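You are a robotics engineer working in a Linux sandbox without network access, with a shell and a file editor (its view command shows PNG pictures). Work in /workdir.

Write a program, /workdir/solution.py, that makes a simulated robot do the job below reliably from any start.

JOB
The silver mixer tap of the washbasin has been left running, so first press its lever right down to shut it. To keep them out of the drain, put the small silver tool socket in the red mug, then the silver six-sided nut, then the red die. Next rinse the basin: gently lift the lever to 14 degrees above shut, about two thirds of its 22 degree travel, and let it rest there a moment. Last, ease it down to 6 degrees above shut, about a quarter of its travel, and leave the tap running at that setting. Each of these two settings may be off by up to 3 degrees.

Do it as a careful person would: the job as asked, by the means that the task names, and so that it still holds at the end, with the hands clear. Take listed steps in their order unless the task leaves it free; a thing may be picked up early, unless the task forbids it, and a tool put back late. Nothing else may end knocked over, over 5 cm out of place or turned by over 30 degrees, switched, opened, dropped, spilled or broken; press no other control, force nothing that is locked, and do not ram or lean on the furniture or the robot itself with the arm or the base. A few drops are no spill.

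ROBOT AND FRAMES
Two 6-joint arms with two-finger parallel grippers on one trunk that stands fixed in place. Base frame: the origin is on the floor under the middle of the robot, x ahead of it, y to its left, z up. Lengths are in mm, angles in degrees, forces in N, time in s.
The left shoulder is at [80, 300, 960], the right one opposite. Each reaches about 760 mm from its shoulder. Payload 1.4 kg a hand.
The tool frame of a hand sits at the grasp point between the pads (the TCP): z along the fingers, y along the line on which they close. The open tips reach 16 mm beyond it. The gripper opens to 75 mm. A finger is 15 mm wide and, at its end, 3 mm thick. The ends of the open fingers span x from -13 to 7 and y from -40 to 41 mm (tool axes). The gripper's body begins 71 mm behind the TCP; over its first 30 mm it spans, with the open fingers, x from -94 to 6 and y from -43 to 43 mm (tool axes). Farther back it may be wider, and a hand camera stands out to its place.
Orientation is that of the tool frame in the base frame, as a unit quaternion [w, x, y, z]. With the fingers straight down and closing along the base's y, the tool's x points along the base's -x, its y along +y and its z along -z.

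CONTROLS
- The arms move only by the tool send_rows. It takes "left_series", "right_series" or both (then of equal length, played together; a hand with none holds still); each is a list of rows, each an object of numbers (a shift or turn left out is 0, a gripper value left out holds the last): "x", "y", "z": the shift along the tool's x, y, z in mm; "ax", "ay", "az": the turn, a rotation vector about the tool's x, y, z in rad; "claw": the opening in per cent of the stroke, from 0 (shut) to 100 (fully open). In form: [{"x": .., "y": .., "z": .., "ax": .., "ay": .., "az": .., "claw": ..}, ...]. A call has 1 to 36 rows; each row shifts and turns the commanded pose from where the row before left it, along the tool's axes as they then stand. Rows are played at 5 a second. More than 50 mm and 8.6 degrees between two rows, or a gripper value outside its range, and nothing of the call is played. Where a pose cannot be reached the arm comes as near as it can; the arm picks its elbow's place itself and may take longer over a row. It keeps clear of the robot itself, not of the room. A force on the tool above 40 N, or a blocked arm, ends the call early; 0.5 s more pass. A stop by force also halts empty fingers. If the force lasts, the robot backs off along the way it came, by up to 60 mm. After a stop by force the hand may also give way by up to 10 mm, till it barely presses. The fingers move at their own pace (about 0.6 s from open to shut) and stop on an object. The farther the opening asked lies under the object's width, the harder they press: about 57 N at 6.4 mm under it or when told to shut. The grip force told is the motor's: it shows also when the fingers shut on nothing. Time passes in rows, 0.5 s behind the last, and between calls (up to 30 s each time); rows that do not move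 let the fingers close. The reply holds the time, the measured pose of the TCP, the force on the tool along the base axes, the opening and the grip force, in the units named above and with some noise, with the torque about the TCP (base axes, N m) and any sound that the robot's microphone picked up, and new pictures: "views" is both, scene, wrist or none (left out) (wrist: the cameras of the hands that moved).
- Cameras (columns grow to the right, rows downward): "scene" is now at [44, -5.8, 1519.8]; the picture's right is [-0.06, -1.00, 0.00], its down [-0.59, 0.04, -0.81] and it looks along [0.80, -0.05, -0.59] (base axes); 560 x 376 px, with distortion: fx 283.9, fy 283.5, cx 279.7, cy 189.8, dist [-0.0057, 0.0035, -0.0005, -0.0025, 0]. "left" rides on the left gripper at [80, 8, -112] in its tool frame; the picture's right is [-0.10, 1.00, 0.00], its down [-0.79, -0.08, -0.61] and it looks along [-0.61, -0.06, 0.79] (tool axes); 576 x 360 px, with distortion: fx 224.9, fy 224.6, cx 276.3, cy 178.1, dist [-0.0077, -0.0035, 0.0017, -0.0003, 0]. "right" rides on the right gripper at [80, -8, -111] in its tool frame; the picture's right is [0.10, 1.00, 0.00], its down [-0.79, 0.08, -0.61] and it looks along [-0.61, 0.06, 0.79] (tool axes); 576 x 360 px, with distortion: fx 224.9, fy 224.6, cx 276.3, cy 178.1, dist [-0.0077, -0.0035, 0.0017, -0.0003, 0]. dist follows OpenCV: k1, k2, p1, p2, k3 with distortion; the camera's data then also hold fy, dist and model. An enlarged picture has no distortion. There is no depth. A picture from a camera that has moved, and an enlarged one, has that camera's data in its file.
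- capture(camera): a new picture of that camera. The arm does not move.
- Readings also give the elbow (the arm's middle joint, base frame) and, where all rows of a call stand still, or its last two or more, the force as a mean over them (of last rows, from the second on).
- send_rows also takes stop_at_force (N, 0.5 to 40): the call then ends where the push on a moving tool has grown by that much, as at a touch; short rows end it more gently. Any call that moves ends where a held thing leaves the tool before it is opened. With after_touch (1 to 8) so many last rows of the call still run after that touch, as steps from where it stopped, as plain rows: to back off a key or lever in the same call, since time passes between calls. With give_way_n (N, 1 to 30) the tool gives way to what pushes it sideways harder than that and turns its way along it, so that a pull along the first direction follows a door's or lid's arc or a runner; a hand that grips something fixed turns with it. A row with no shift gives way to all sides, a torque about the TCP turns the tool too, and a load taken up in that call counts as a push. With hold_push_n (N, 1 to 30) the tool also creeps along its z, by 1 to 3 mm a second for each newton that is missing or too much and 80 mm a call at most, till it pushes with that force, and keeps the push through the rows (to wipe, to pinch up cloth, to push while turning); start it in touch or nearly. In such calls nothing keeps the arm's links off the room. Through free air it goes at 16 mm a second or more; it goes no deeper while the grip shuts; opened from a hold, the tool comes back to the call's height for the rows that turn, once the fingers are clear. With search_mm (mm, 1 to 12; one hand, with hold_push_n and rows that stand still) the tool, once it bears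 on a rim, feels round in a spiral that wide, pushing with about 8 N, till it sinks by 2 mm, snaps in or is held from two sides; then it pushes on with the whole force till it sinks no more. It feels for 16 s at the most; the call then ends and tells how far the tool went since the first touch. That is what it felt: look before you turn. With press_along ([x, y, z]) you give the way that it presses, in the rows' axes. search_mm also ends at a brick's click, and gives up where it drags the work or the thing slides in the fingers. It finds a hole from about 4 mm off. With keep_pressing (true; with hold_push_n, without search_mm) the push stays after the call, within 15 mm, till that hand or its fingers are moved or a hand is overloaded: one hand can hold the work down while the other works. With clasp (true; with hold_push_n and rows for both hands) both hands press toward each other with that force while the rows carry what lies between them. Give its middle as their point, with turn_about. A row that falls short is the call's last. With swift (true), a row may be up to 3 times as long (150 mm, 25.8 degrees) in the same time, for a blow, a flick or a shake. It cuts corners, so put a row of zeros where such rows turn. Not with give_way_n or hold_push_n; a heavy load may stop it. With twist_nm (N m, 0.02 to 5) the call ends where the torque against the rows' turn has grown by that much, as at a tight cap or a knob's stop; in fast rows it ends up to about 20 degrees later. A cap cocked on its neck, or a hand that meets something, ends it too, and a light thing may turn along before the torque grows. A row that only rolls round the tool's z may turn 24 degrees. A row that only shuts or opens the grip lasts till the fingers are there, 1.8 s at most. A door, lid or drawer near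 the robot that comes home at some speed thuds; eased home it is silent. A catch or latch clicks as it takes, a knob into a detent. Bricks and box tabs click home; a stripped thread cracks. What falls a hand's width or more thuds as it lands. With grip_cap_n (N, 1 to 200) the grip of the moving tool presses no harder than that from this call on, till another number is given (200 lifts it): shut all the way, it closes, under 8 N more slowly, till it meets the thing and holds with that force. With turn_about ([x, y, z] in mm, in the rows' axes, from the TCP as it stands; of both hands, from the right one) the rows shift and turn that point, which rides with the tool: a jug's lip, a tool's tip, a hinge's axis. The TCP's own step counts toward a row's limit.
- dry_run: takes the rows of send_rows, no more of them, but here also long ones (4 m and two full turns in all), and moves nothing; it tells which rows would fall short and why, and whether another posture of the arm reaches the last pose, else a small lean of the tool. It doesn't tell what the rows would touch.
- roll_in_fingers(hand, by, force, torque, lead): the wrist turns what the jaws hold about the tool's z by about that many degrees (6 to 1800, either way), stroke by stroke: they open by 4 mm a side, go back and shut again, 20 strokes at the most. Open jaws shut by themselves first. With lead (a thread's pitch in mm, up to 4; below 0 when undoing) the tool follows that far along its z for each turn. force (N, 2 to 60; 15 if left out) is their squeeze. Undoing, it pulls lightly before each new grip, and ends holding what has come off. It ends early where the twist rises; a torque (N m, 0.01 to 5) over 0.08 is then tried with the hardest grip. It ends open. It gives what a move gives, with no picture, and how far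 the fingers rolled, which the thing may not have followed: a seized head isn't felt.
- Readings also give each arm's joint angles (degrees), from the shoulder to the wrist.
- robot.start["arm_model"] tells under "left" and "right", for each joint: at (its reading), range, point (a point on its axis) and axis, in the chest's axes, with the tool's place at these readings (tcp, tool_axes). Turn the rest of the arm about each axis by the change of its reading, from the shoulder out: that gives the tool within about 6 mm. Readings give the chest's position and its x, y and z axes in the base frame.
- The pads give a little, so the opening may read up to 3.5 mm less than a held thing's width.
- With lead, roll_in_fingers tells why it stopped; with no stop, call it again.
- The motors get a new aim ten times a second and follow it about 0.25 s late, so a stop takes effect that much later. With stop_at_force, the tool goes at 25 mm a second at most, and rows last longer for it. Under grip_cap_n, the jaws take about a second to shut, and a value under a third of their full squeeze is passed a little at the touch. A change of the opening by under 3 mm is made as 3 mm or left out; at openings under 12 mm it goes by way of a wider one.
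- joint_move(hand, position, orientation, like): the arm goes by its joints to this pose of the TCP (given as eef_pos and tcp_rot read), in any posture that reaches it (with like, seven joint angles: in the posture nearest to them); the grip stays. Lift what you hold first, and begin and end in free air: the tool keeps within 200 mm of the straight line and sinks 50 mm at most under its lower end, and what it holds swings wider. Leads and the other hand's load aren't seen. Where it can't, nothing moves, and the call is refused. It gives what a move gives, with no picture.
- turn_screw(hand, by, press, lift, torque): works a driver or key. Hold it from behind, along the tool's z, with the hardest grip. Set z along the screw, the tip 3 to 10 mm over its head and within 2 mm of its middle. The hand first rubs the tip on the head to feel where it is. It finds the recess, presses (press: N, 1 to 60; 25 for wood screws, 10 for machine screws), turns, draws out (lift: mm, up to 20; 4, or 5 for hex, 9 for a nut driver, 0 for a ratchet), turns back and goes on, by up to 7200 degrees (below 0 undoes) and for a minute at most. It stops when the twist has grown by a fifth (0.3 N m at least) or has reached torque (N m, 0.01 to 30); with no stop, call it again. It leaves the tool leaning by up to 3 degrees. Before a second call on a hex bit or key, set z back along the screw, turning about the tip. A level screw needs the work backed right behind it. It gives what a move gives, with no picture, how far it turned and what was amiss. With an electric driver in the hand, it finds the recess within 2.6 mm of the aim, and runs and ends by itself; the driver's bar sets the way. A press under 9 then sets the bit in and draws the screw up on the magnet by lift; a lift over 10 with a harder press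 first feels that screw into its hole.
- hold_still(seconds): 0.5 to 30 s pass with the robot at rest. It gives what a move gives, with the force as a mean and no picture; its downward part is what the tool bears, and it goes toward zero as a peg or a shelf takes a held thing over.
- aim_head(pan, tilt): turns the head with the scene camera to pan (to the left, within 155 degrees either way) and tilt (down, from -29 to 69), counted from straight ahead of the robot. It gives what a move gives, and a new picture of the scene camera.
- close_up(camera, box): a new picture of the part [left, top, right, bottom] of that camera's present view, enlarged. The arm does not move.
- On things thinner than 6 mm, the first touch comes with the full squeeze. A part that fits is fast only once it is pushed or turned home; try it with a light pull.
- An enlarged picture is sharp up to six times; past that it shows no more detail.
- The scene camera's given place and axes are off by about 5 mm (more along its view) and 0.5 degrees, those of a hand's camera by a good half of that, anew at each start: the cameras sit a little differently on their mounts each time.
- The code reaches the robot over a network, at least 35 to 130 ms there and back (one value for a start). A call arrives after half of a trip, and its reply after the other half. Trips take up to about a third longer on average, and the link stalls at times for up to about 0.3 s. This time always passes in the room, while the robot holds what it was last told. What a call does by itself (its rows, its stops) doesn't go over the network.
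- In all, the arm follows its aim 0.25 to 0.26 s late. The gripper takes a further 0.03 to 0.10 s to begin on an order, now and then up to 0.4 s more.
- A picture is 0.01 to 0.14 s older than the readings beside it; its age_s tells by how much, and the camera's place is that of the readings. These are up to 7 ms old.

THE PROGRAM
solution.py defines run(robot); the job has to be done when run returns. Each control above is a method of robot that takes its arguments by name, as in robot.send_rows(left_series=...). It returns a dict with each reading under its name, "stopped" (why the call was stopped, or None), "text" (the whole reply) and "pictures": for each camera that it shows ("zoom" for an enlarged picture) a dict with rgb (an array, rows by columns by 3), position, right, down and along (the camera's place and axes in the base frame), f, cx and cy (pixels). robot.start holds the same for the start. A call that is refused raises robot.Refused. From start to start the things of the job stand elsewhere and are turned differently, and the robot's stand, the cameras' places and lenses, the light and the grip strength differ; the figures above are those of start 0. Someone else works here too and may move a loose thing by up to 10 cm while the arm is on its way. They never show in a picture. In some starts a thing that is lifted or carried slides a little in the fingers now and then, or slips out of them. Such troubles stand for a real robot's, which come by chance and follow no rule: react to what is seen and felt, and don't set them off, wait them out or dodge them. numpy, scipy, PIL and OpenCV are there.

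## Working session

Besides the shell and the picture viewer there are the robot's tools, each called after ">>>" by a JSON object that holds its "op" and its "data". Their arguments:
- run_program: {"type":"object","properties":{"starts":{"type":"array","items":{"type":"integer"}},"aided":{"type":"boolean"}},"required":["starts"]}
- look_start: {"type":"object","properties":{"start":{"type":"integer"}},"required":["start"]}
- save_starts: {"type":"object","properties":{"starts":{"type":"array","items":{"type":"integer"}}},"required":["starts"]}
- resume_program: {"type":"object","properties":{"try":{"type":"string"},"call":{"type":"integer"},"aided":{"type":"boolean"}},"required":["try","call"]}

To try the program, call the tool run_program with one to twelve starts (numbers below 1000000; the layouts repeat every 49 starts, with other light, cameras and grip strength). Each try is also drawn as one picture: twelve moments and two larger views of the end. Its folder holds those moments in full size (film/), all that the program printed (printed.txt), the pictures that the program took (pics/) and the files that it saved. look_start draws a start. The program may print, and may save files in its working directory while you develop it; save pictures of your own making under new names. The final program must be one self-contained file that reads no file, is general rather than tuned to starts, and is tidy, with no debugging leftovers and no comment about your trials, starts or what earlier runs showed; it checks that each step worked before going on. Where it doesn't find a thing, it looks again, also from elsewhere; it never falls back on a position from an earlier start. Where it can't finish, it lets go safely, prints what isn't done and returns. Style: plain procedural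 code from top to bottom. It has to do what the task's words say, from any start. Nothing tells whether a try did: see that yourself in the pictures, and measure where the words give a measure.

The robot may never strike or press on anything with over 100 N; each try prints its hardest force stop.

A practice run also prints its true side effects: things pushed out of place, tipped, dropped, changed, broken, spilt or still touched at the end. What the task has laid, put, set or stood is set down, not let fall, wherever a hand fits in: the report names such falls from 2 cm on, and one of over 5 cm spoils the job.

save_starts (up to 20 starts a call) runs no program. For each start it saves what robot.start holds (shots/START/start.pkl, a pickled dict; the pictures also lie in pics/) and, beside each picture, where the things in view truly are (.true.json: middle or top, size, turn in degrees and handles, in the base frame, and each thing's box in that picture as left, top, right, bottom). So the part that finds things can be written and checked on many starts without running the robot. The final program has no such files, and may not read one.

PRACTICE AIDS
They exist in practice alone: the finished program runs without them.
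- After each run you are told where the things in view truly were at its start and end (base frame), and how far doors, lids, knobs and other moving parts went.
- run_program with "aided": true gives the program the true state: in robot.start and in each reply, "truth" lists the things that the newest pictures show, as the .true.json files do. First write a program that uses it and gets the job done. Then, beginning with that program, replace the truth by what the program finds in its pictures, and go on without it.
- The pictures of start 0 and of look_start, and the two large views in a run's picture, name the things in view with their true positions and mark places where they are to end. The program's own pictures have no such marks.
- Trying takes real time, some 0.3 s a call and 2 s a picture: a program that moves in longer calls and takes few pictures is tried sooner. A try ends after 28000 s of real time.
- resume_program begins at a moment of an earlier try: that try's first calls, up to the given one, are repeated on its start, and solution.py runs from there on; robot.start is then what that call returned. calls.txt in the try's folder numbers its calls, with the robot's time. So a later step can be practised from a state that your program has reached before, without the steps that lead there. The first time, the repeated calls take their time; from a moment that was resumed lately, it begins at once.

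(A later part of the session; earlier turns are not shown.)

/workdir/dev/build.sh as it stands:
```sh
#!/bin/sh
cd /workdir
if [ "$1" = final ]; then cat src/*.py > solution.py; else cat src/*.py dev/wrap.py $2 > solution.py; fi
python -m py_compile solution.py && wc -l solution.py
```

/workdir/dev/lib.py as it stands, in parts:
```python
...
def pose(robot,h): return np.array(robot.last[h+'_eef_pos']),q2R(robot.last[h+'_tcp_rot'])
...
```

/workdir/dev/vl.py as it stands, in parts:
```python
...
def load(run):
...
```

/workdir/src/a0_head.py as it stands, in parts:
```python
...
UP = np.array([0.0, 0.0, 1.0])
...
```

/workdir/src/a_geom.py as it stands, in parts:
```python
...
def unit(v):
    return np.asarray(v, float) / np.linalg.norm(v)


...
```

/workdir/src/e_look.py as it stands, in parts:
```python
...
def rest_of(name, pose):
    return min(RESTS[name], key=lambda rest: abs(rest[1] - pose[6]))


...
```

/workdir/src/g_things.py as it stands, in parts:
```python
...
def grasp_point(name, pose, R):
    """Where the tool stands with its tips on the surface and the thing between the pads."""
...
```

```bash
cd /workdir && cat src/f_lever.py src/g_things.py src/h_run.py dev/wrap.py
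```

```text
# ---------------------------------------------------------------- the lever
# The open fingers form a fork round the lever's end, one above it and one below. The wrist
# alone then nods the fork up or down, since it moves more finely than the larger joints.

def fork_pose(hand, tap, back):
    """The tool's pose with the lever's end between the fingers, or back mm short of that."""
    skew = wrap(heading(from_shoulder(hand, tap)) - tap[5] - 180) * 0.6
    R = frame(tap) @ tool_axes(180 + skew, 85, 90)
    return tap[:3] + frame(tap) @ [68, 0, 31 + 1.2 * tap[6]] - R @ [-2, 0, 3 + back], R


def off_fork(hand, tap, back=0.0):
    """The way, in tool axes, that the tool still has to go to the fork pose."""
    p, R = tool_pose(hand)
    return (fork_pose(hand, tap, back)[0] - p) @ R


def reach_lever(robot, hand):
    """Bring the fork round the lever by sight; gives the tap as the hand sees it, or None."""
    tap = room["tap"]
    for back in (130, 170, 100):
        go(robot, hand, *fork_pose(hand, tap, back), opening=FORK_OPENING)
        seen = tap_from_hand(robot, hand, tap, [12, 12, 12, 2.5, 2.5, 2.5, 1], 60)
        if seen is not None:
            break
    for back, tries in ((65, 1), (32, 3), (0, 2)):
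        for _ in range(tries):
            if seen is None or not go(robot, hand, *fork_pose(hand, seen, back), pace=15 if back else 8):
                return None
            seen = tap_from_hand(robot, hand, seen, [4, 4, 4, 1.2, 1.2, 1.2, 1], 25)
            if seen is not None and np.all(np.abs(off_fork(hand, seen, back)) < [4, 9, 5]):
                break
    return seen if seen is not None and np.all(np.abs(off_fork(hand, seen)) < [8, 16, 9]) else None


def nod(robot, hand, rise_mm):
    joints = aim[hand].copy()
    joints[4] += rise_mm / chain(hand, joints)[2][2, 4]
    return drive(robot, hand, joints, 6.0)


def watch_lever(robot, hand, tap):
    for _ in range(2):
        seen = tap_from_hand(robot, hand, tap, [2, 2, 2, 0.6, 0.6, 0.6, 4], 12)
        if seen is not None:
            return seen
    return None


def free_lever(robot, hand, tap):
    """Nod the fork back until the lever lies midway between the fingers."""
    for _ in range(5):
        gap = fork_pose(hand, tap, 0)[0][2] - tool_pose(hand)[0][2]
        if abs(gap) < 5:
            break
        nod(robot, hand, np.clip(gap, -20, 20))


def press_lever_shut(robot, hand, tap):
    """Press until the lever is down and goes no farther; gives the tap as seen then, or None."""
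    idle = 0
    for _ in range(12):
        before = tap[6]
        nod(robot, hand, -14 if before > 4 else -9)
        tap = watch_lever(robot, hand, tap)
        if tap is None:
            return None
        idle = idle + 1 if tap[6] < 2.5 and before - tap[6] < 0.6 else 0
        if idle == 2:
            free_lever(robot, hand, tap)
            return watch_lever(robot, hand, tap)
    return None


def set_lever(robot, hand, tap, goal):
    """Ease the lever to an angle and let go of it; gives the tap as seen then, or None."""
    for _ in range(4):
        way, travel = np.sign(goal - tap[6]), 0.0
        while (goal - tap[6]) * way > 1.0 and travel < 130:
            step = np.clip(1.2 * (abs(goal - tap[6]) - 2.4), 2, 12)
            nod(robot, hand, way * step)
            travel += step
            tap = watch_lever(robot, hand, tap)
            if tap is None:
                return None
        free_lever(robot, hand, tap)
        tap = watch_lever(robot, hand, tap)
        if tap is None or abs(tap[6] - goal) < 2.0:
            return tap
    return None


def leave_lever(robot, hand):
    """Draw the open hand back, park it, and measure the lever from the head; None if unseen."""
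    grip(robot, hand, 75)
    p, R = tool_pose(hand)
    for back in (45, 130):
        go(robot, hand, p - back * unit(R[:, 2] * [1, 1, 0]), R, 20)
    park(robot, hand)
    pose = tap_from_head(robot, room["tap"])
    if pose is None:
        return None
    room["tap"] = pose
    return pose[6]


def shut_tap(robot, hand):
    """Gives the shut lever's angle as read by the hand and by the head, or None."""
    for _ in range(3):
        tap = reach_lever(robot, hand)
        if tap is not None:
            tap = press_lever_shut(robot, hand, tap)
        angle = leave_lever(robot, hand)
        if tap is not None and angle is not None and angle < 1.5:
            return tap[6], angle
    return None


def rinse(robot, hand, shut_by_hand, shut_by_head):
    """Lift the lever, let it rest, ease it down; gives the steps that are left undone."""
    undone = ["rinse the basin", "leave the tap running low"]
    for _ in range(4):
        tap = reach_lever(robot, hand)
        if tap is not None and len(undone) == 2:
            tap = set_lever(robot, hand, tap, shut_by_hand + LEVER_HIGH)
            if tap is not None:
                now.update(robot.hold_still(seconds=3))
                undone.pop(0)
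        if tap is not None:
            set_lever(robot, hand, tap, shut_by_hand + LEVER_LOW)
        angle = leave_lever(robot, hand)
        if len(undone) == 1 and angle is not None and abs(angle - shut_by_head - LEVER_LOW) < 2.3:
            return []
    return undone


# ---------------------------------------------------------------- the small things and the mug

def clearance(points, without):
    """How far points stay from the tap, the things not named in without, and the mug's wall."""
    posts = [(*basin_point(forward, 0)[:2], 30, top) for forward, top in ((0, 1020), (50, 1055), (100, 950))]
    posts += [(*room[name][:2], 11, room[name][2] + rest_of(name, room[name])[0])
              for name in ("socket", "nut", "die") if name in room and name not in without]
    posts.append((*room["mug"][:2], 39, room["mug"][2]))
    gaps = []
    for x, y, radius, top in posts:
        out = np.hypot(points[:, 0] - x, points[:, 1] - y) - radius
        if radius == 39 and "mug" in without:
            out = np.abs(out + 1.5) - 1.5
        gaps.append(np.maximum(out, points[:, 2] - top).min())
    return min(gaps)


def grasp_point(name, pose, R):
    """Where the tool stands with its tips on the surface and the thing between the pads."""
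    height = rest_of(name, pose)[0]
    tip = pose[:3] - height * UP
    lean = np.arccos(-R[2, 2])
    ahead = unit(np.cross(R[:, 1], UP))
    return tip - ahead * (3.5 + min(height, 9) * np.tan(max(lean - 0.4, 0))) - R @ [5.5, 0, 16]


def plan_grasp(name):
    """The hand and the tool's axes that take the thing squarely and with most room, or None."""
    pose, points, plans = room[name], hand_points(GRASP_OPENING), []
    _, _, period, across = rest_of(name, pose)
    for hand in aim:
        for swing in range(-70, 71, 7):
            direction = heading(from_shoulder(hand, pose)) + swing
            askew = abs(wrap(direction + 90 - pose[5] - across, period)) if period else 0.0
            for tilt in range(15, 61, 5):
                R = tool_axes(direction, tilt)
                p = grasp_point(name, pose, R)
                placed = p + points @ R.T
                gap = min(clearance(placed, [name]), (placed[:, 2] - surface(placed))[points[:, 2] < -40].min() - 8)
                cost = (max(16 - gap, 0) ** 2 / 8 + (askew / 9) ** 2 + (swing / 30) ** 2 + ((tilt - 25) / 14) ** 2
                        + max(np.linalg.norm(from_shoulder(hand, room["mug"])[:2]) - 560, 0) / 25)
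                if gap > 0 and askew < 32:
                    plans.append((cost, hand, p, R))
    for _, hand, p, R in sorted(plans, key=lambda plan: plan[0]):
        wrist = np.linalg.norm(from_shoulder(hand, p - 200 * R[:, 2]))
        if wrist < 620 and solve_arm(hand, p + 25 * UP, R, 42)[1] < 0.5 and plan_release(hand, 25) is not None:
            return hand, R
    return None


def plan_release(hand, opening):
    """The tool's place from the middle of the mug's mouth, and its axes, to get deepest in."""
    mouth, points = room["mug"][:3], hand_points(opening)
    direction = heading(from_shoulder(hand, mouth))
    for tilt in range(20, 81, 5):
        R = tool_axes(direction, tilt)
        if solve_arm(hand, mouth + 10 * UP, R, 36)[1] < 0.5:
            for depth in range(36, -20, -2):
                offsets = [turn([0, 0, direction]) @ [ahead, 0, -depth] - R @ [0, 0, 16] for ahead in range(-6, 19, 3)]
                gaps = [clearance(mouth + offset + points @ R.T, ["mug"]) for offset in offsets]
                if max(gaps) > 8:
                    return offsets[np.argmax(gaps)], R
    return None


def holding(hand):
    return 5 < now[hand + "_gripper_width"] < 29


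def pick_up(robot, hand, name, R):
    """Come down on the thing by sight and close the fingers; tells whether they hold it."""
    seen = room[name]
    go(robot, hand, np.r_[grasp_point(name, seen, R)[:2], CARRY_HEIGHT], R, opening=GRASP_OPENING)
    for height, within, tries in ((65, 35, 1), (32, 14, 3)):
        for _ in range(tries):
            go(robot, hand, grasp_point(name, seen, R) + height * UP, R, 20)
            seen = thing_from_hand(robot, hand, name, seen, within)
            if seen is None:
                return False
            if np.linalg.norm((grasp_point(name, seen, R) - tool_pose(hand)[0])[:2]) < 5:
                break
    nudge = np.zeros(3)
    for _ in range(3):
        if not go(robot, hand, grasp_point(name, seen, R) + nudge - 3 * UP, R, 8):
            return False
        seen = thing_from_hand(robot, hand, name, seen, 10)
        if seen is None:
            return False
        off = grasp_point(name, seen, R) - tool_pose(hand)[0]
        if np.linalg.norm(off[:2]) < 3.5 and off[2] > -3:
            break
        nudge += off * [0.5, 0.5, off[2] < 0]
        go(robot, hand, tool_pose(hand)[0] + 18 * UP, R, 10)
    else:
        return False
    grip(robot, hand, 0)
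    return holding(hand)


def put_in_mug(robot, hand):
    """Carry the held thing to the mug and let it go inside; tells whether that was done."""
    if not (rise(robot, hand, CARRY_HEIGHT, 15) and holding(hand)):
        return False
    opening = now[hand + "_gripper_width"] + 9
    offset, R = plan_release(hand, opening)
    seen = room["mug"]
    for above, within in ((CARRY_HEIGHT - RIM - 95, 40), (30, 14)):
        if not (go(robot, hand, seen[:3] + np.r_[offset[:2], above], R, 20) and holding(hand)):
            return False
        seen = thing_from_hand(robot, hand, "mug", seen, within)
        if seen is None:
            return False
    if not (go(robot, hand, seen[:3] + offset, R, 10) and holding(hand)):
        return False
    thing_from_hand(robot, hand, "mug", seen, 10)
    grip(robot, hand, opening)
    return True


def stow(robot, name, others):
    """Get one thing into the mug; others are those that still lie about."""
    for _ in range(5):
        survey(robot, [name, "mug"] + others)
        plan = plan_grasp(name) if name in room and "mug" in room else None
        if plan is None:
            return False
        hand, R = plan
        done = pick_up(robot, hand, name, R) and put_in_mug(robot, hand)
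        if not done:
            grip(robot, hand, GRASP_OPENING)
        rise(robot, hand, CARRY_HEIGHT)
        park(robot, hand)
        if done:
            return True
    return False


# ---------------------------------------------------------------- the job

def do_job(robot):
    """Works through the steps in order and gives those that are left undone."""
    things = ["socket", "nut", "die"]
    undone = ["shut the tap"] + [f"put the {name} in the mug" for name in things]
    last_steps = ["rinse the basin", "leave the tap running low"]
    for hand in aim:
        rise(robot, hand, RIM + 160)
        park(robot, hand)
    if not find_tap(robot):
        return undone + last_steps
    for hand in aim:
        check_mount(robot, hand)

    tap_hand = min(aim, key=lambda hand: np.linalg.norm(from_shoulder(hand, room["tap"])))
    shut = shut_tap(robot, tap_hand)
    if shut is None:
        return undone + last_steps
    for i, name in enumerate(things):
        if not stow(robot, name, things[i + 1:]):
            return undone[i + 1:] + last_steps
    return rinse(robot, tap_hand, *shut)


def run(robot):
    room.clear()
    now.update(robot.start)
    for hand in ("left", "right"):
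        aim[hand] = np.array(now[hand + "_joint angles"])
        lens[hand] = in_tool_frame(now["pictures"][hand], hand)
    undone = do_job(robot)
    print("Not done: " + "; ".join(undone) if undone else "The job is done.")


# ======================= development wrapper (not part of the final program)
import pickle, time as _time, traceback
_real_run = run
_T = {}
_LOG = []
_IMS = []
np.set_printoptions(precision=1, suppress=True, linewidth=200)
class _Rec:
    def __init__(s, robot):
        s.r = robot; s.start = robot.start; s.Refused = robot.Refused; s.n = 0
        _LOG.append(('start', {}, robot.start)); _T.update({t['name']: t for t in robot.start.get('truth', [])})
    def __getattr__(s, n):
        def f(**k):
            o = getattr(s.r, n)(**k); _LOG.append((n, k, o)); _T.update({t['name']: t for t in o.get('truth', [])})
            if o.get('stopped') or 'reach' in o['text'] or 'heard' in o['text']:
                print(f'#{len(_LOG)-1} !!', o.get('stopped'), [l for l in o['text'].split('\n') if 'reach' in l or 'heard' in l])
            return o
        return f
def _traced(name, show):
    real = globals()[name]
    def f(*a, **k):
        t = _time.process_time(); out = real(*a, **k)
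        try: msg = show(out, *a, **k)
        except Exception as e: msg = 'trace error ' + repr(e)
        if msg is not None: print(f'#{len(_LOG)-1} t{now.get("time_s",0):.0f} {name} {msg} [{_time.process_time()-t:.1f}s]')
        return out
    globals()[name] = f
_last = {}
_locate = locate
def locate(pic, shape, *a, **k):
    out = _locate(pic, shape, *a, **k); _last.update(pic=pic, shape=shape, pose=out[0], score=out[1]); return out
def _snap(pose=None, label=''):
    pic, shape = _last['pic'], _last['shape']; pose = _last['pose'] if pose is None else pose
    im = pic['rgb'].copy(); o = outline_in(pic, shape, pose)
    for (a, b), w in zip(project(pic, o), drawn(pic, o)[2]):
        if w > 1e-6 and np.abs(a).max() < 3000: cv2.line(im, tuple(np.int32(a * 16)), tuple(np.int32(b * 16)), (0, 255, 0), 1, cv2.LINE_AA, 4)
    cv2.putText(im, f'#{len(_LOG)-1} {label} {_last["score"]:.2f}', (4, 20), 0, .7, (0, 80, 255), 2)
    cv2.imwrite(f'dbg_{len(_LOG)-1:03d}.jpg', im[..., ::-1])
    return 's%.2f' % _last['score']
def _lever(): return _T.get('tap lever', {}).get('now')
def _true(name):
    t = _T.get({'die': 'dice'}.get(name, name)); return np.array(t['centre']) if t else np.full(3, np.nan)
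_traced('check_mount', lambda o, r, h: f'{h} {mount[h]} {_snap()}')
_traced('tap_from_head', lambda o, r, e: f'{o} true {_T.get("tap lever",{}).get("pivot")} {_lever()} {_snap(o)}')
_traced('tap_from_hand', lambda o, r, h, e, *a: f'{None if o is None else np.r_[o[:6]-room["tap"][:6],o[6]]} true {_lever()} off {None if o is None else off_fork(h,o)} F {now[h+"_ft_force"]} {_snap(o)}')
_traced('thing_from_hand', lambda o, r, h, n, e, w: f'{n} {None if o is None else np.r_[o[:3]-room[n][:3],o[3:]]} in tool {None if o is None else (o[:3]-tool_pose(h)[0])@tool_pose(h)[1]} w {now[h+"_gripper_width"]} {_snap(o, n)}')
_traced('survey', lambda o, r, names, *a: ' | '.join(f'{n} {room[n][[0,1,2,5,6]]} err {room[n][:3]-_true(n)} at {on_basin(room[n][:3])[:2]}' if n in room else f'{n} MISSING' for n in names))
_traced('go', lambda o, r, h, p, R, *a, **k: f'{h} {p} err {tool_pose(h)[0]-p} lean {np.linalg.norm(turn_of(tool_pose(h)[1]@R.T)):.0f} q4 {aim[h][3]:.0f} F {now[h+"_ft_force"]}')
_traced('nod', lambda o, r, h, d: f'{d:.1f} z {tool_pose(h)[0][2]:.1f}')
_traced('grip', lambda o, r, h, w: f'{h} {w:.0f} -> {now[h+"_gripper_width"]} {now[h+"_grasp_force"]} N at {tool_pose(h)[0]}')
_traced('plan_grasp', lambda o, n, *a: None if o is None else f'{n} {o[0]} dir {heading(o[1][:,2]):.0f} swing {heading(o[1][:,2])-heading(from_shoulder(o[0],room[n])):.0f} tilt {np.degrees(np.arccos(-o[1][2,2])):.0f} gap {clearance(grasp_point(n,room[n],o[1])+hand_points(GRASP_OPENING)@o[1].T,[n]):.0f}')
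for _n in ('pick_up', 'put_in_mug', 'stow', 'shut_tap', 'rinse'): _traced(_n, lambda o, *a, **k: f'==> {o}')
def run(robot):
    try: _real_run(_Rec(robot))
    except Exception: traceback.print_exc(); print(traceback.format_exc())
    finally: pickle.dump([(n, k, {a: ({c: {x: y for x, y in p.items() if isinstance(x, str)} for c, p in b.items()} if a == 'pictures' else b) for a, b in o.items()}) for n, k, o in _LOG], open('log.pkl', 'wb'))
```

```bash
cd /workdir && python - <<'E'
import re
s=open('src/g_things.py').read()
old=s[s.index('def grasp_point'):s.index('def plan_grasp')]
new='''def grasp_point(name, pose, R):
    """Where the tool stands with its tips on the surface and the thing between the pads."""
    under = pose[:3] - rest_of(name, pose)[0] * UP
    ahead, lean = unit(np.cross(R[:, 1], UP)), np.arccos(-R[2, 2])
    return under + ahead * (4 * lean - 3) - R @ [5.5, 0, 16]


'''
s=s.replace(old,new)
s=s.replace("max(16 - gap, 0) ** 2 / 8","max(14 - gap, 0) ** 2 / 8")
open('src/g_things.py','w').write(s)
E
cat dev/p1.py; cat dev/vl.py; dev/build.sh dev
```

```text
from vl import *
for n in (0,2,16,5,10):
    st,T=shot(n); now.update(st); V=load(f'011_start{n}'); T=V[5]['T']
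    for h in ('left','right'): aim[h]=np.array(now[h+'_joint angles'])
    room['tap']=truetap(T)
    for k,t in (('socket','socket'),('nut','nut'),('die','dice')): room[k]=np.r_[T[t]['centre'],0,0,T[t]['yaw']+(30 if k=='nut' else 0),0]
    t=T['mug']; c=np.array(t['centre']); d=unit((np.array(t['handles'][0])-c)*[1,1,0]); room['mug']=np.r_[(c-19.5*d)[:2],945,0,0,0,0]
    for k in ('socket','nut','die'):
        t=time.time(); o=plan_grasp(k)
        if o is None: print(n,k,None); continue
        p=grasp_point(k,room[k],o[1]); r=plan_release(o[0],25)
        print(n,k,f'{o[0]} dir {heading(o[1][:,2]):.0f} swing {heading(o[1][:,2])-heading(from_shoulder(o[0],room[k])):.0f} tilt {np.degrees(np.arccos(-o[1][2,2])):.0f} gap {clearance(p+hand_points(GRASP_OPENING)@o[1].T,[k]):.0f}','G',(room[k][:3]-p)@o[1],'release',r[0]+r[1]@[0,0,16],round(np.degrees(np.arccos(-r[1][2,2]))),'%.1fs'%(time.time()-t))
        room.pop(k)
    print('fork',solve_arm('right',*fork_pose('right',room['tap'],0)))
import numpy as np, cv2, pickle, sys, json, glob, time
from scipy.spatial.transform import Rotation
np.set_printoptions(precision=1,suppress=True,linewidth=200)
for f in sorted(glob.glob('/workdir/src/*.py')): exec(compile(open(f).read(),f,'exec'))
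def overlay(pic,outline,col=(0,255,0),im=None,sc=1):
    if im is None: im=cv2.resize(pic['rgb'],None,fx=sc,fy=sc,interpolation=cv2.INTER_CUBIC)
    e=project(pic,outline); w=drawn(pic,outline)[2]
    for (a,b),k in zip(e,w):
        if k>1e-6 and np.abs(a).max()<3000: cv2.line(im,tuple(np.int32(((a+.5)*sc-.5)*16)),tuple(np.int32(((b+.5)*sc-.5)*16)),col,1,cv2.LINE_AA,4)
    return im
def sheet(ims,cols,out='/workdir/dev/t.png',sc=1):
    ims=[cv2.resize(i,None,fx=sc,fy=sc,interpolation=cv2.INTER_AREA) for i in ims]
    H=max(i.shape[0] for i in ims);W=max(i.shape[1] for i in ims)
    m=np.zeros((-(-len(ims)//cols)*H,cols*W,3),np.uint8)
    for k,i in enumerate(ims): m[k//cols*H:k//cols*H+i.shape[0],k%cols*W:k%cols*W+i.shape[1]]=i
    cv2.imwrite(out,m[...,::-1])
def crop(im,c,w,h):
    l=int(np.clip(c[0]-w/2,0,max(0,im.shape[1]-w)));t=int(np.clip(c[1]-h/2,0,max(0,im.shape[0]-h))); return im[t:t+h,l:l+w]
def load(run):
    L=pickle.load(open(f'/workdir/runs/{run}/log.pkl','rb')); st={}; T={}; V=[]
    for i,(n,k,o) in enumerate(L):
        st={**st,**{a:b for a,b in o.items() if a!='pictures'}}
        T={**T,**{t['name']:t for t in o.get('truth',[])}}
        for c,p in o.get('pictures',{}).items():
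            V.append(dict(cam=k['camera'] if c=='zoom' else c,zoom=c=='zoom',pic=p,st=st,T=T,i=i,run=run))
    for v in V: v['T']={**T,**v['T']}
    return V
def truetap(T):
    t=T['tap lever']; F=unit(np.cross(UP,t['axis'])); return np.r_[t['pivot'],0,0,heading(F),t['now']]
def handpose(v):
    q=v['st'][v['cam']+'_tcp_rot']; return np.array(v['st'][v['cam']+'_eef_pos']),Rotation.from_quat(np.roll(q,-1)).as_matrix()
def finger_mask(v):
    p,R=handpose(v); w=v['st'][v['cam']+'_gripper_width']/2; m=np.zeros(v['pic']['rgb'].shape[:2],np.uint8)
    for s in (1,-1):
        for a,b in (((16,-5,0,3),(-14,-35,1,8.5)),((-14,-35,1,8.5),(-60,-96,3,28))):
            P=[(x,s*(w+y),z) for z,x0,y0,y1 in (a,b) for x in (x0,6.5) for y in (y0,y1)]
            cv2.fillConvexPoly(m,cv2.convexHull(np.int32(project(v['pic'],p+np.array(P)@R.T))),1)
    P=[(x,y,z) for x in (-96,6.5) for y in (-47,47) for z in (-60,-100)]
    cv2.fillConvexPoly(m,cv2.convexHull(np.int32(project(v['pic'],p+np.array(P)@R.T))),1)
    r=int(v['pic']['f']*0.03)
    v['pic']['hidden']=cv2.dilate(m,cv2.getStructuringElement(cv2.MORPH_ELLIPSE,(2*r+1,2*r+1)))>0
def shot(n):
    st=pickle.load(open(f'/workdir/shots/{n}/start.pkl','rb'))
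    f=glob.glob(f'/workdir/shots/{n}/pics/*scene*.true.json')+glob.glob(f'/workdir/shots/{n}/*scene*.true.json')
    j=json.load(open(f[0])); j=j if isinstance(j,list) else j.get('things',j)
    return st,{t['name']:t for t in j}
1007 solution.py
```

>>> {"op": "run_program", "data": {"starts": [0], "aided": true}}

```text
start 0: the program ran to its end; ended at 81 s after 60 calls; force stops 0; side effects: none; picture: runs/012_start0/film.png
truly, at the start (base frame, mm): tap lever middle [859.0, -200.0, 1001.0], turned to 20.0 degrees (shut 0.0, open 22.0); socket middle [499.0, 25.0, 863.0], turned -17.0 degrees; mug middle [540.0, 151.0, 898.0], turned 91.0 degrees; nut middle [514.0, -100.0, 854.0], turned -92.0 degrees; dice middle [507.0, 61.0, 858.0], turned 157.0 degrees
truly, at the end (base frame, mm): tap lever middle [855.0, -200.0, 996.0], turned to -0.0 degrees (shut 0.0, open 22.0); socket middle [643.0, -357.0, 719.0], turned 56.0 degrees; mug middle [540.0, 151.0, 898.0], turned 91.0 degrees; nut middle [514.0, -100.0, 854.0], turned -92.0 degrees; dice middle [507.0, 61.0, 858.0], turned 157.0 degrees; guest towel middle [523.0, -672.0, 1114.0], its own corners [[451.0, -684.0, 987.0], [610.0, -686.0, 993.0], [590.0, -659.0, 991.0], [431.0, -663.0, 1000.0]], 7% lying open
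truly, parts that move: tap lever turns from 0 (shut) to 22 (open) degrees: 20 at the start, -0 to 20 on the way, -0 at the end; soap dispenser pump slides from 0 (shut) to 13 (open) mm: -0 at the start, -0 to -0 on the way, -0 at the end; left vanity unit door turns from 0 (shut) to 108 (open) degrees: 0 at the start, 0 to 0 on the way, 0 at the end
.0, 985.0] -0.0 s0.46 [0.3s]
#45 t58 shut_tap ==> (np.float64(0.9287233563728976), np.float64(-0.38561009597085805)) [6.8s]
#46 t58 survey socket [504.6  26.  864.3  -0.    0. ] err [5.6 1.  1.3] at [ 363.1 -238.2] | mug [546.9 134.9 946.6   0.    0. ] err [  6.9 -16.1  48.6] at [ 317.7 -345.7] | nut [589.8 108.5 859.5 106.1  90. ] err [ 75.8 208.5   5.5] at [ 275.6 -318.1] | die [512.3  62.6 859.3  68.4   0. ] err [5.3 1.6 1.3] at [ 354.4 -274.5] [0.5s]
#46 t58 plan_grasp socket right dir 64 swing 28 tilt 30 gap 14 [0.1s]
#47 t63 go right [ 502.8   22.3 1000. ] err [-1.2  2.4 -1.7] lean 5 q4 28 F [-5.7, -3.3, -3.9] [0.0s]
#48 t64 go right [502.8  22.3 932.9] err [ -2.9  -1.5 -16.6] lean 2 q4 43 F [5.6, 4.6, 0.9] [0.0s]
#49 t64 thing_from_hand socket [-6.4 -0.3  1.7  3.7  1.2 -0.   0. ] in tool [20.7  3.  46.1] w 40.0 s0.54 [0.1s]
#50 t66 go right [496.4  22.  901.5] err [-0.7 -0.3 -2.6] lean 1 q4 56 F [10.2, 6.1, 0.8] [0.0s]
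#51 t66 thing_from_hand socket [-7.8  0.2  2.7  2.9  0.9 -0.   0. ] in tool [11.7  0.9 30. ] w 40.0 s0.48 [0.1s]
#52 t68 go right [495.   22.6 867.6] err [ 0.2 -0.5  0.3] lean 0 q4 63 F [3.9, 1.8, 4.2] [0.0s]
#53 t68 thing_from_hand socket [-7.8 -2.7  3.2  3.1  2.2  0.   0. ] in tool [-1.4 -1.   1.3] w 40.0 s0.71 [0.1s]
#54 t71 grip right 0 -> 15.6 28.7 N at [491.4  23.1 868.6] [0.0s]
#54 t71 pick_up ==> True [0.4s]
#55 t73 go right [491.4  23.1 948.6] err [ 0.6 -1.3 -1.1] lean 0 q4 43 F [4.5, 2.9, 3.2] [0.0s]
#56 !! stopped in row 5 (right hand): the held thing left the tool; the commanded pose is now the measured one ['heard: thud, thud, thud']
#56 t75 go right [ 491.4   23.1 1000. ] err [  1.2  -0.4 -16.2] lean 2 q4 32 F [8.2, 6.8, 3.8] [0.0s]
#56 t75 put_in_mug ==> False [0.0s]
#57 t76 grip right 40 -> 40.0 0.1 N at [491.6  21.9 976.8] [0.0s]
#58 t77 go right [ 491.6   21.9 1000. ] err [-0.4  0.5 -2.5] lean 2 q4 28 F [-3.8, -3.0, -1.9] [0.0s]
#59 t81 go right [ 345.2 -352.1 1010. ] err [-2.2  0.4  3.6] lean 0 q4 143 F [2.6, 0.0, 2.9] [0.0s]
#60 t81 survey socket [608.7  95.9 859.8 102.5  90. ] err [-34.3 452.9 140.8] at [ 257.  -304.9] | mug [546.9 134.9 946.6  -0.    0. ] err [  6.9 -16.1  48.6] at [ 317.7 -345.7] | nut [588.9 108.5 859.5 105.9  90. ] err [ 74.9 208.5   5.5] at [ 276.5 -318.1] | die [512.3  62.6 859.3  68.2   0. ] err [5.3 1.6 1.3] at [ 354.4 -274.5] [0.6s]
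#60 t81 stow ==> False [1.8s]
Not done: put the socket in the mug; put the nut in the mug; put the die in the mug; rinse the basin; leave the tap running low
```

```bash
cd /workdir && cat runs/012_start0/printed.txt | cut -c1-260 | head -70; ls runs/012_start0
```

```text
#1 t2 go left [397.1 297.5 965.9] err [-1.5  0.5 -0.1] lean 0 q4 78 F [0.8, -0.9, -2.1] [0.0s]
#2 t3 go left [ 397.1  297.5 1010. ] err [-0.5  0.1  0. ] lean 2 q4 69 F [0.2, 0.3, -2.1] [0.0s]
#3 t6 go left [ 343.6  360.3 1010. ] err [-1.8  0.6  3. ] lean 1 q4 143 F [3.6, -0.9, 3.0] [0.0s]
#4 t7 go right [ 397.  -299.2  964.7] err [-2.1  0.   0.8] lean 0 q4 78 F [0.4, -0.7, -1.5] [0.0s]
#5 t8 go right [ 397.  -299.2 1010. ] err [-1.2  0.   2.2] lean 3 q4 69 F [4.1, -0.2, 0.8] [0.0s]
#6 t11 go right [ 343.6 -360.3 1010. ] err [-1.8  1.1  2.2] lean 0 q4 143 F [2.0, 0.2, 2.2] [0.0s]
#9 t16 go right [ 345.8 -348.8 1010. ] err [-1.   1.6 -3.4] lean 1 q4 142 F [-0.3, -1.5, 0.8] [0.0s]
#10 t17 go left [ 340.9  371.7 1010. ] err [ 0.6 -0.3 -2.1] lean 1 q4 142 F [-0.4, -1.6, 0.7] [0.0s]
#11 t17 tap_from_head [ 876.  -201.8  986.3    0.1   -0.   181.8   19.3] true [873.0, -200.0, 985.0] 20.0 s0.59 [0.3s]
#12 t17 check_mount left [-0.3 -2.4  2.2] s0.80 [0.1s]
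#13 t17 check_mount right [-0.5 -1.  -0.1] s0.71 [0.1s]
#14 t22 go right [ 675.8 -213.2 1052. ] err [-1.4  0.8 -4.1] lean 0 q4 99 F [-5.7, -1.7, -0.5] [0.0s]
#15 t22 tap_from_hand [-10.1  11.6   1.7   0.2  -0.    4.5  19.6] true 20.0 off [  5.6   6.2 121.5] F [-5.7, -1.7, -0.5] s0.54 [0.9s]
#16 t24 go right [ 730.8 -204.4 1048.3] err [-0.1  0.8 -0.9] lean 0 q4 79 F [-7.3, 0.6, 0.5] [0.0s]
#17 t24 tap_from_hand [-11.3   3.    1.7  -0.1  -0.5   5.5  19.8] true 20.0 off [-9.9  0.2 62.2] F [-7.3, 0.6, 0.5] s0.57 [0.6s]
#18 t26 go right [ 761.8 -209.8 1044.9] err [-0.  -0.3  1.2] lean 0 q4 66 F [-7.8, 0.1, -0.5] [0.0s]
#19 t26 tap_from_hand [-14.1   0.8   2.8  -0.6  -1.4   5.8  20. ] true 20.0 off [-1.1 -1.1 28.3] F [-7.8, 0.1, -0.5] s0.51 [0.6s]
#20 t29 go right [ 789.9 -207.8 1042.7] err [ 0.3  0.2 -0.5] lean 0 q4 52 F [-7.8, 0.1, -0.4] [0.0s]
#21 t29 tap_from_hand [-11.5  -2.1   2.   -0.1  -0.6   5.7  20.3] true 20.0 off [-3.9  1.   2.5] F [-7.8, 0.1, -0.4] s0.47 [0.6s]
#22 t31 nod -14.0 z 1030.6 [0.0s]
#23 t31 tap_from_hand [-11.2  -1.4   2.1   0.2  -0.4   5.7  20.2] true 20.0 off [-4.  13.1  2.7] F [-3.2, -0.7, 0.7] s0.45 [0.5s]
#24 t33 nod -14.0 z 1024.9 [0.0s]
#25 t33 tap_from_hand [-10.9  -1.4   1.7   0.3  -0.3   5.6  16.8] true 17.0 off [-4.9 14.7  3.4] F [-5.1, -0.8, 0.9] s0.48 [0.5s]
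#26 t35 nod -14.0 z 1009.7 [0.0s]
#27 t35 tap_from_hand [-13.9  -0.9   2.6   0.1  -1.1   6.9   6.9] true 7.1 off [-5.1 18.   1.2] F [0.7, 0.3, 1.0] s0.47 [0.5s]
#28 t37 nod -14.0 z 1000.9 [0.0s]
#29 t37 tap_from_hand [-14.   -1.2   3.2   0.5  -1.2   7.6   1.9] true -0.0 off [-6.3 21.6  1.6] F [-1.4, 0.0, 0.5] s0.40 [0.5s]
#30 t39 nod -9.0 z 1000.6 [0.0s]
#31 t39 tap_from_hand [-13.   -0.4   1.3   0.3  -1.4   8.2   0. ] true -0.0 off [-6.7 18.2  4.2] F [5.3, -0.1, 1.7] s0.44 [0.5s]
#32 t41 nod -9.0 z 1000.5 [0.0s]
#33 t41 tap_from_hand [-13.   -0.8   1.    0.3  -1.4   8.   -0.2] true -0.0 off [-6.8 18.1  5.2] F [3.9, -0.1, 2.2] s0.45 [0.5s]
#34 t43 nod -9.0 z 1000.6 [0.0s]
#35 t43 tap_from_hand [-13.2  -1.1   0.4   0.4  -1.5   8.4   0.3] true -0.0 off [-6.9 18.1  5.7] F [2.9, 0.2, 2.2] s0.46 [0.5s]
#36 t45 nod 15.7 z 1001.2 [0.0s]
#37 t46 nod 15.1 z 1001.6 [0.0s]
#38 t48 nod 14.7 z 1001.1 [0.0s]
#39 t49 nod 15.2 z 1016.8 [0.0s]
#40 t49 tap_from_hand [-13.8  -0.7   2.   -0.1  -2.1   8.5   0.9] true -0.0 off [-6.9  1.6  2.4] F [-1.5, 0.2, -0.3] s0.45 [0.5s]
#41 t51 grip right 75 -> 75.2 0.0 N at [ 787.3 -206.7 1016.7] [0.0s]
#42 t53 go right [ 742.7 -212.6 1016.7] err [ 0.1 -0.2  0.5] lean 0 q4 75 F [6.5, 1.3, 0.4] [0.0s]
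#43 t54 go right [ 658.4 -223.8 1016.7] err [-0.1 -0.4 -2.2] lean 0 q4 105 F [5.3, 0.3, -0.3] [0.0s]
#44 t58 go right [ 345.3 -351.3 1010. ] err [-0.2 -0.1  3.2] lean 1 q4 143 F [2.2, -0.3, 1.3] [0.0s]
#45 t58 tap_from_head [ 874.4 -201.5  986.3    0.1    0.   181.7   -0.4] true [873.0, -200.0, 985.0] -0.0 s0.46 [0.3s]
#45 t58 shut_tap ==> (np.float64(0.9287233563728976), np.float64(-0.38561009597085805)) [6.8s]
#46 t58 survey socket [504.6  26.  864.3  -0.    0. ] err [5.6 1.  1.3] at [ 363.1 -238.2] | mug [546.9 134.9 946.6   0.    0. ] err [  6.9 -16.1  48.6] at [ 317.7 -345.7] | nut [589.8 108.5 859.5 106.1  90. ] err [ 75.8 208.5   5.5] at [ 275.6 -318.1] | die [
#46 t58 plan_grasp socket right dir 64 swing 28 tilt 30 gap 14 [0.1s]
#47 t63 go right [ 502.8   22.3 1000. ] err [-1.2  2.4 -1.7] lean 5 q4 28 F [-5.7, -3.3, -3.9] [0.0s]
#48 t64 go right [502.8  22.3 932.9] err [ -2.9  -1.5 -16.6] lean 2 q4 43 F [5.6, 4.6, 0.9] [0.0s]
#49 t64 thing_from_hand socket [-6.4 -0.3  1.7  3.7  1.2 -0.   0. ] in tool [20.7  3.  46.1] w 40.0 s0.54 [0.1s]
#50 t66 go right [496.4  22.  901.5] err [-0.7 -0.3 -2.6] lean 1 q4 56 F [10.2, 6.1, 0.8] [0.0s]
#51 t66 thing_from_hand socket [-7.8  0.2  2.7  2.9  0.9 -0.   0. ] in tool [11.7  0.9 30. ] w 40.0 s0.48 [0.1s]
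#52 t68 go right [495.   22.6 867.6] err [ 0.2 -0.5  0.3] lean 0 q4 63 F [3.9, 1.8, 4.2] [0.0s]
#53 t68 thing_from_hand socket [-7.8 -2.7  3.2  3.1  2.2  0.   0. ] in tool [-1.4 -1.   1.3] w 40.0 s0.71 [0.1s]
#54 t71 grip right 0 -> 15.6 28.7 N at [491.4  23.1 868.6] [0.0s]
#54 t71 pick_up ==> True [0.4s]
#55 t73 go right [491.4  23.1 948.6] err [ 0.6 -1.3 -1.1] lean 0 q4 43 F [4.5, 2.9, 3.2] [0.0s]
#56 !! stopped in row 5 (right hand): the held thing left the tool; the commanded pose is now the measured one ['heard: thud, thud, thud']
#56 t75 go right [ 491.4   23.1 1000. ] err [  1.2  -0.4 -16.2] lean 2 q4 32 F [8.2, 6.8, 3.8] [0.0s]
#56 t75 put_in_mug ==> False [0.0s]
#57 t76 grip right 40 -> 40.0 0.1 N at [491.6  21.9 976.8] [0.0s]
#58 t77 go right [ 491.6   21.9 1000. ] err [-0.4  0.5 -2.5] lean 2 q4 28 F [-3.8, -3.0, -1.9] [0.0s]
#59 t81 go right [ 345.2 -352.1 1010. ] err [-2.2  0.4  3.6] lean 0 q4 143 F [2.6, 0.0, 2.9] [0.0s]
#60 t81 survey socket [608.7  95.9 859.8 102.5  90. ] err [-34.3 452.9 140.8] at [ 257.  -304.9] | mug [546.9 134.9 946.6  -0.    0. ] err [  6.9 -16.1  48.6] at [ 317.7 -345.7] | nut [588.9 108.5 859.5 105.9  90. ] err [ 74.9 208.5   5.5] at [ 276.5 -318.1] |
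#60 t81 stow ==> False [1.8s]
Not done: put the socket in the mug; put the nut in the mug; put the die in the mug; rinse the basin; leave the tap running low
calls.txt
dbg_011.jpg
dbg_012.jpg
dbg_013.jpg
dbg_015.jpg
dbg_017.jpg
dbg_019.jpg
dbg_021.jpg
dbg_023.jpg
dbg_025.jpg
dbg_027.jpg
dbg_029.jpg
dbg_031.jpg
dbg_033.jpg
dbg_035.jpg
dbg_040.jpg
dbg_045.jpg
dbg_049.jpg
dbg_051.jpg
dbg_053.jpg
film
film.png
log.pkl
pics
printed.txt
solution.py
```

View /workdir/runs/012_start0/film.png

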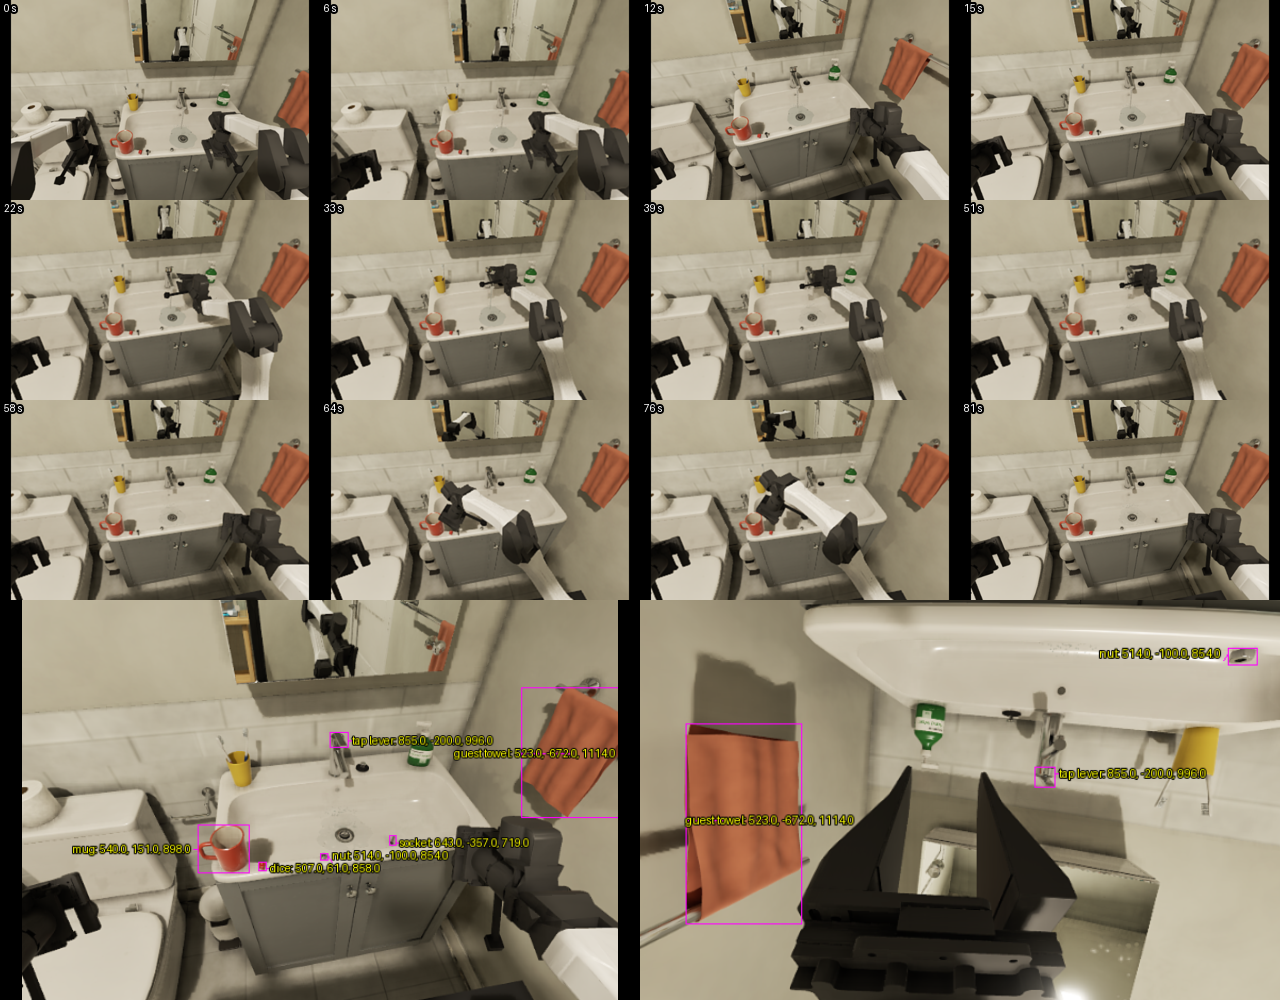

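```bash
cd /workdir && ls runs/012_start0/pics | head -50; cat runs/012_start0/calls.txt | tail -20; cat dev/tile.py; python - <<'E'
import pickle
L=pickle.load(open('runs/012_start0/log.pkl','rb'))
for i in (54,55,56): print(L[i][0], {k:(len(v) if isinstance(v,list) else v) for k,v in L[i][1].items()}); print(L[i][2]['text'][:600])
print(L[0][2]['arm_model']['right'])
print(L[0][2]['truth'])
E
```

```text
000_left.json
000_left.png
000_right.json
000_right.png
000_scene.json
000_scene.png
009_scene.json
009_scene.png
010_scene.json
010_scene.png
013_zoom.json
013_zoom.png
014_zoom.json
014_zoom.png
015_zoom.json
015_zoom.png
018_zoom.json
018_zoom.png
020_zoom.json
020_zoom.png
022_zoom.json
022_zoom.png
025_zoom.json
025_zoom.png
027_zoom.json
027_zoom.png
030_zoom.json
030_zoom.png
032_zoom.json
032_zoom.png
034_zoom.json
034_zoom.png
037_zoom.json
037_zoom.png
039_zoom.json
039_zoom.png
041_zoom.json
041_zoom.png
047_zoom.json
047_zoom.png
054_zoom.json
054_zoom.png
055_zoom.json
055_zoom.png
059_zoom.json
059_zoom.png
061_zoom.json
061_zoom.png
063_zoom.json
063_zoom.png
41 51.1 s send_rows
42 52.6 s send_rows
43 54.4 s send_rows
44 57.9 s send_rows
45 58.0 s close_up
46 58.5 s close_up
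47 62.8 s send_rows
48 64.4 s send_rows
49 64.6 s close_up
50 65.7 s send_rows
51 65.9 s close_up
52 68.0 s send_rows
53 68.2 s close_up
54 71.1 s send_rows
55 73.1 s send_rows
56 74.7 s send_rows
57 76.3 s send_rows
58 77.4 s send_rows
59 81.0 s send_rows
60 81.2 s close_up
import sys,cv2,numpy as np
# usage: tile.py out cols scale files...
out,cols,sc=sys.argv[1],int(sys.argv[2]),float(sys.argv[3])
ims=[]
for f in sys.argv[4:]:
    im=cv2.imread(f); im=cv2.resize(im,None,fx=sc,fy=sc,interpolation=cv2.INTER_CUBIC if sc>1 else cv2.INTER_AREA)
    cv2.putText(im,'/'.join(f.split('/')[-3::2])[:-4],(3,14),0,0.45,(255,0,0),1); ims.append(im)
H=max(i.shape[0] for i in ims);W=max(i.shape[1] for i in ims)
rows=-(-len(ims)//cols); m=np.zeros((rows*H,cols*W,3),np.uint8)
for k,i in enumerate(ims): m[k//cols*H:k//cols*H+i.shape[0],k%cols*W:k%cols*W+i.shape[1]]=i
cv2.imwrite(out,m)
send_rows {'right_series': 6, 'grip_cap_n': 28}
time_s: 71.1
left_eef_pos: [341.5, 371.4, 1007.9]
left_tcp_rot: [0.492, -0.108, 0.861, 0.062]
left_ft_force: [-0.4, -1.0, 0.2]
left_mean force: [-0.35, -1.22, 0.02]
left_wrist_torque: [-0.01, -0.01, -0.02]
left_gripper_width: 75.2
left_grasp_force: 0.0
left_joint angles: [-14.2, -39.2, 0.0, 142.3, 17.4, 90.1, 0.0]
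left_elbow: [-82.1, 264.0, 1165.0]
right_eef_pos: [491.4, 23.1, 868.6]
right_tcp_rot: [0.216, -0.513, 0.818, 0.142]
right_ft_force: [-4.7, -3.0, 0.8]
right_mean force: [-0.03, -0.31, 1.64]
right_wrist_torque: [0.03, -0.08, 0.05]
right_gripper_width: 15.6
right_grasp_force: 28.7
right
send_rows {'right_series': 7}
time_s: 73.1
left_eef_pos: [341.5, 371.4, 1007.9]
left_tcp_rot: [0.492, -0.108, 0.861, 0.062]
left_ft_force: [-0.7, -0.8, -0.2]
left_wrist_torque: [0.03, -0.03, -0.01]
left_gripper_width: 75.2
left_grasp_force: 0.1
left_joint angles: [-14.2, -39.2, 0.0, 142.3, 17.4, 90.1, 0.0]
left_elbow: [-82.1, 264.0, 1165.0]
right_eef_pos: [492.0, 21.8, 947.5]
right_tcp_rot: [0.214, -0.513, 0.819, 0.141]
right_ft_force: [4.5, 2.9, 3.2]
right_wrist_torque: [-0.09, 0.0, -0.04]
right_gripper_width: 15.6
right_grasp_force: 28.0
right_joint angles: [34.1, 49.6, 0.0, 42.9, 61.5, 75.0, -26.5]
right_elbow: [243.0, 
send_rows {'right_series': 5}
time_s: 74.7
left_eef_pos: [341.6, 371.0, 1007.9]
left_tcp_rot: [0.492, -0.107, 0.862, 0.061]
left_ft_force: [-0.1, -0.9, 0.0]
left_wrist_torque: [0.01, -0.01, -0.01]
left_gripper_width: 75.2
left_grasp_force: 0.0
left_joint angles: [-14.1, -39.2, 0.0, 142.3, 17.4, 90.1, 0.0]
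left_elbow: [-82.1, 264.0, 1165.0]
right_eef_pos: [492.6, 22.7, 983.8]
right_tcp_rot: [0.23, -0.509, 0.817, 0.142]
right_ft_force: [8.2, 6.8, 3.8]
right_wrist_torque: [-0.1, 0.05, 0.0]
right_gripper_width: 0.0
right_grasp_force: 4.2
right_joint angles: [34.1, 51.1, 0.0, 32.2, 68.7, 75.0, -26.0]
right_elbow: [247.2, -174.0
{'at': [-0.01, 26.73, 0.0, 93.32, 59.91, 89.65, -0.3], 'range': [[-148.0, 173.0], [-88.0, 118.0], [0.0, 0.0], [2.0, 175.0], [-88.0, 88.0], [2.0, 178.0], [-118.0, 118.0]], 'point': [[60.0, -300.0, -40.9], [80.0, -300.0, 0.0], [80.0, -300.0, 0.0], [198.7, -300.0, 235.8], [440.9, -300.0, 165.0], [480.4, -300.1, 91.0], [440.9, -299.8, 55.7]], 'axis': [[0.0, 0.0, 1.0], [0.0001, 1.0, 0.0], [0.0, 0.0, 0.0], [0.0001, 1.0, 0.0], [0.0001, 1.0, 0.0], [-1.0, 0.0001, -0.0007], [0.0007, 0.0061, -1.0]], 'slides': [False, False, False, False, False, False, False], 'tcp': [397.0, -299.3, -75.3], 'tool_axes': [[-1.0, -0.0051, -0.0007], [-0.0052, 1.0, 0.0061], [0.0007, 0.0061, -1.0]]}
[{'name': 'tap lever', 'centre': [859.0, -200.0, 1001.0], 'handles': [[811.0, -201.0, 1037.0]], 'moves': 'turns', 'axis': [-0.02, 1.0, 0.0], 'pivot': [873.0, -200.0, 985.0], 'now': 20.0, 'shut_open': [0.0, 22.0]}, {'name': 'socket', 'centre': [499.0, 25.0, 863.0], 'size': [17.0, 17.0, 26.0], 'yaw': -17.0, 'tilt': 0, 'foot_top_z': [850.0, 876.0]}, {'name': 'mug', 'centre': [540.0, 151.0, 898.0], 'size': [117.0, 78.0, 95.0], 'yaw': 91.0, 'tilt': 0, 'foot_top_z': [850.0, 945.0], 'handles': [[538.0, 203.0, 904.0]]}, {'name': 'nut', 'centre': [514.0, -100.0, 854.0], 'size': [19.0, 16.0, 8.0], 'yaw': -92.0, 'tilt': 0, 'foot_top_z': [850.0, 858.0]}, {'name': 'dice', 'centre': [507.0, 61.0, 858.0], 'size': [16.0, 16.0, 16.0], 'yaw': 157.0, 'tilt': 0, 'foot_top_z': [850.0, 866.0]}]
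```

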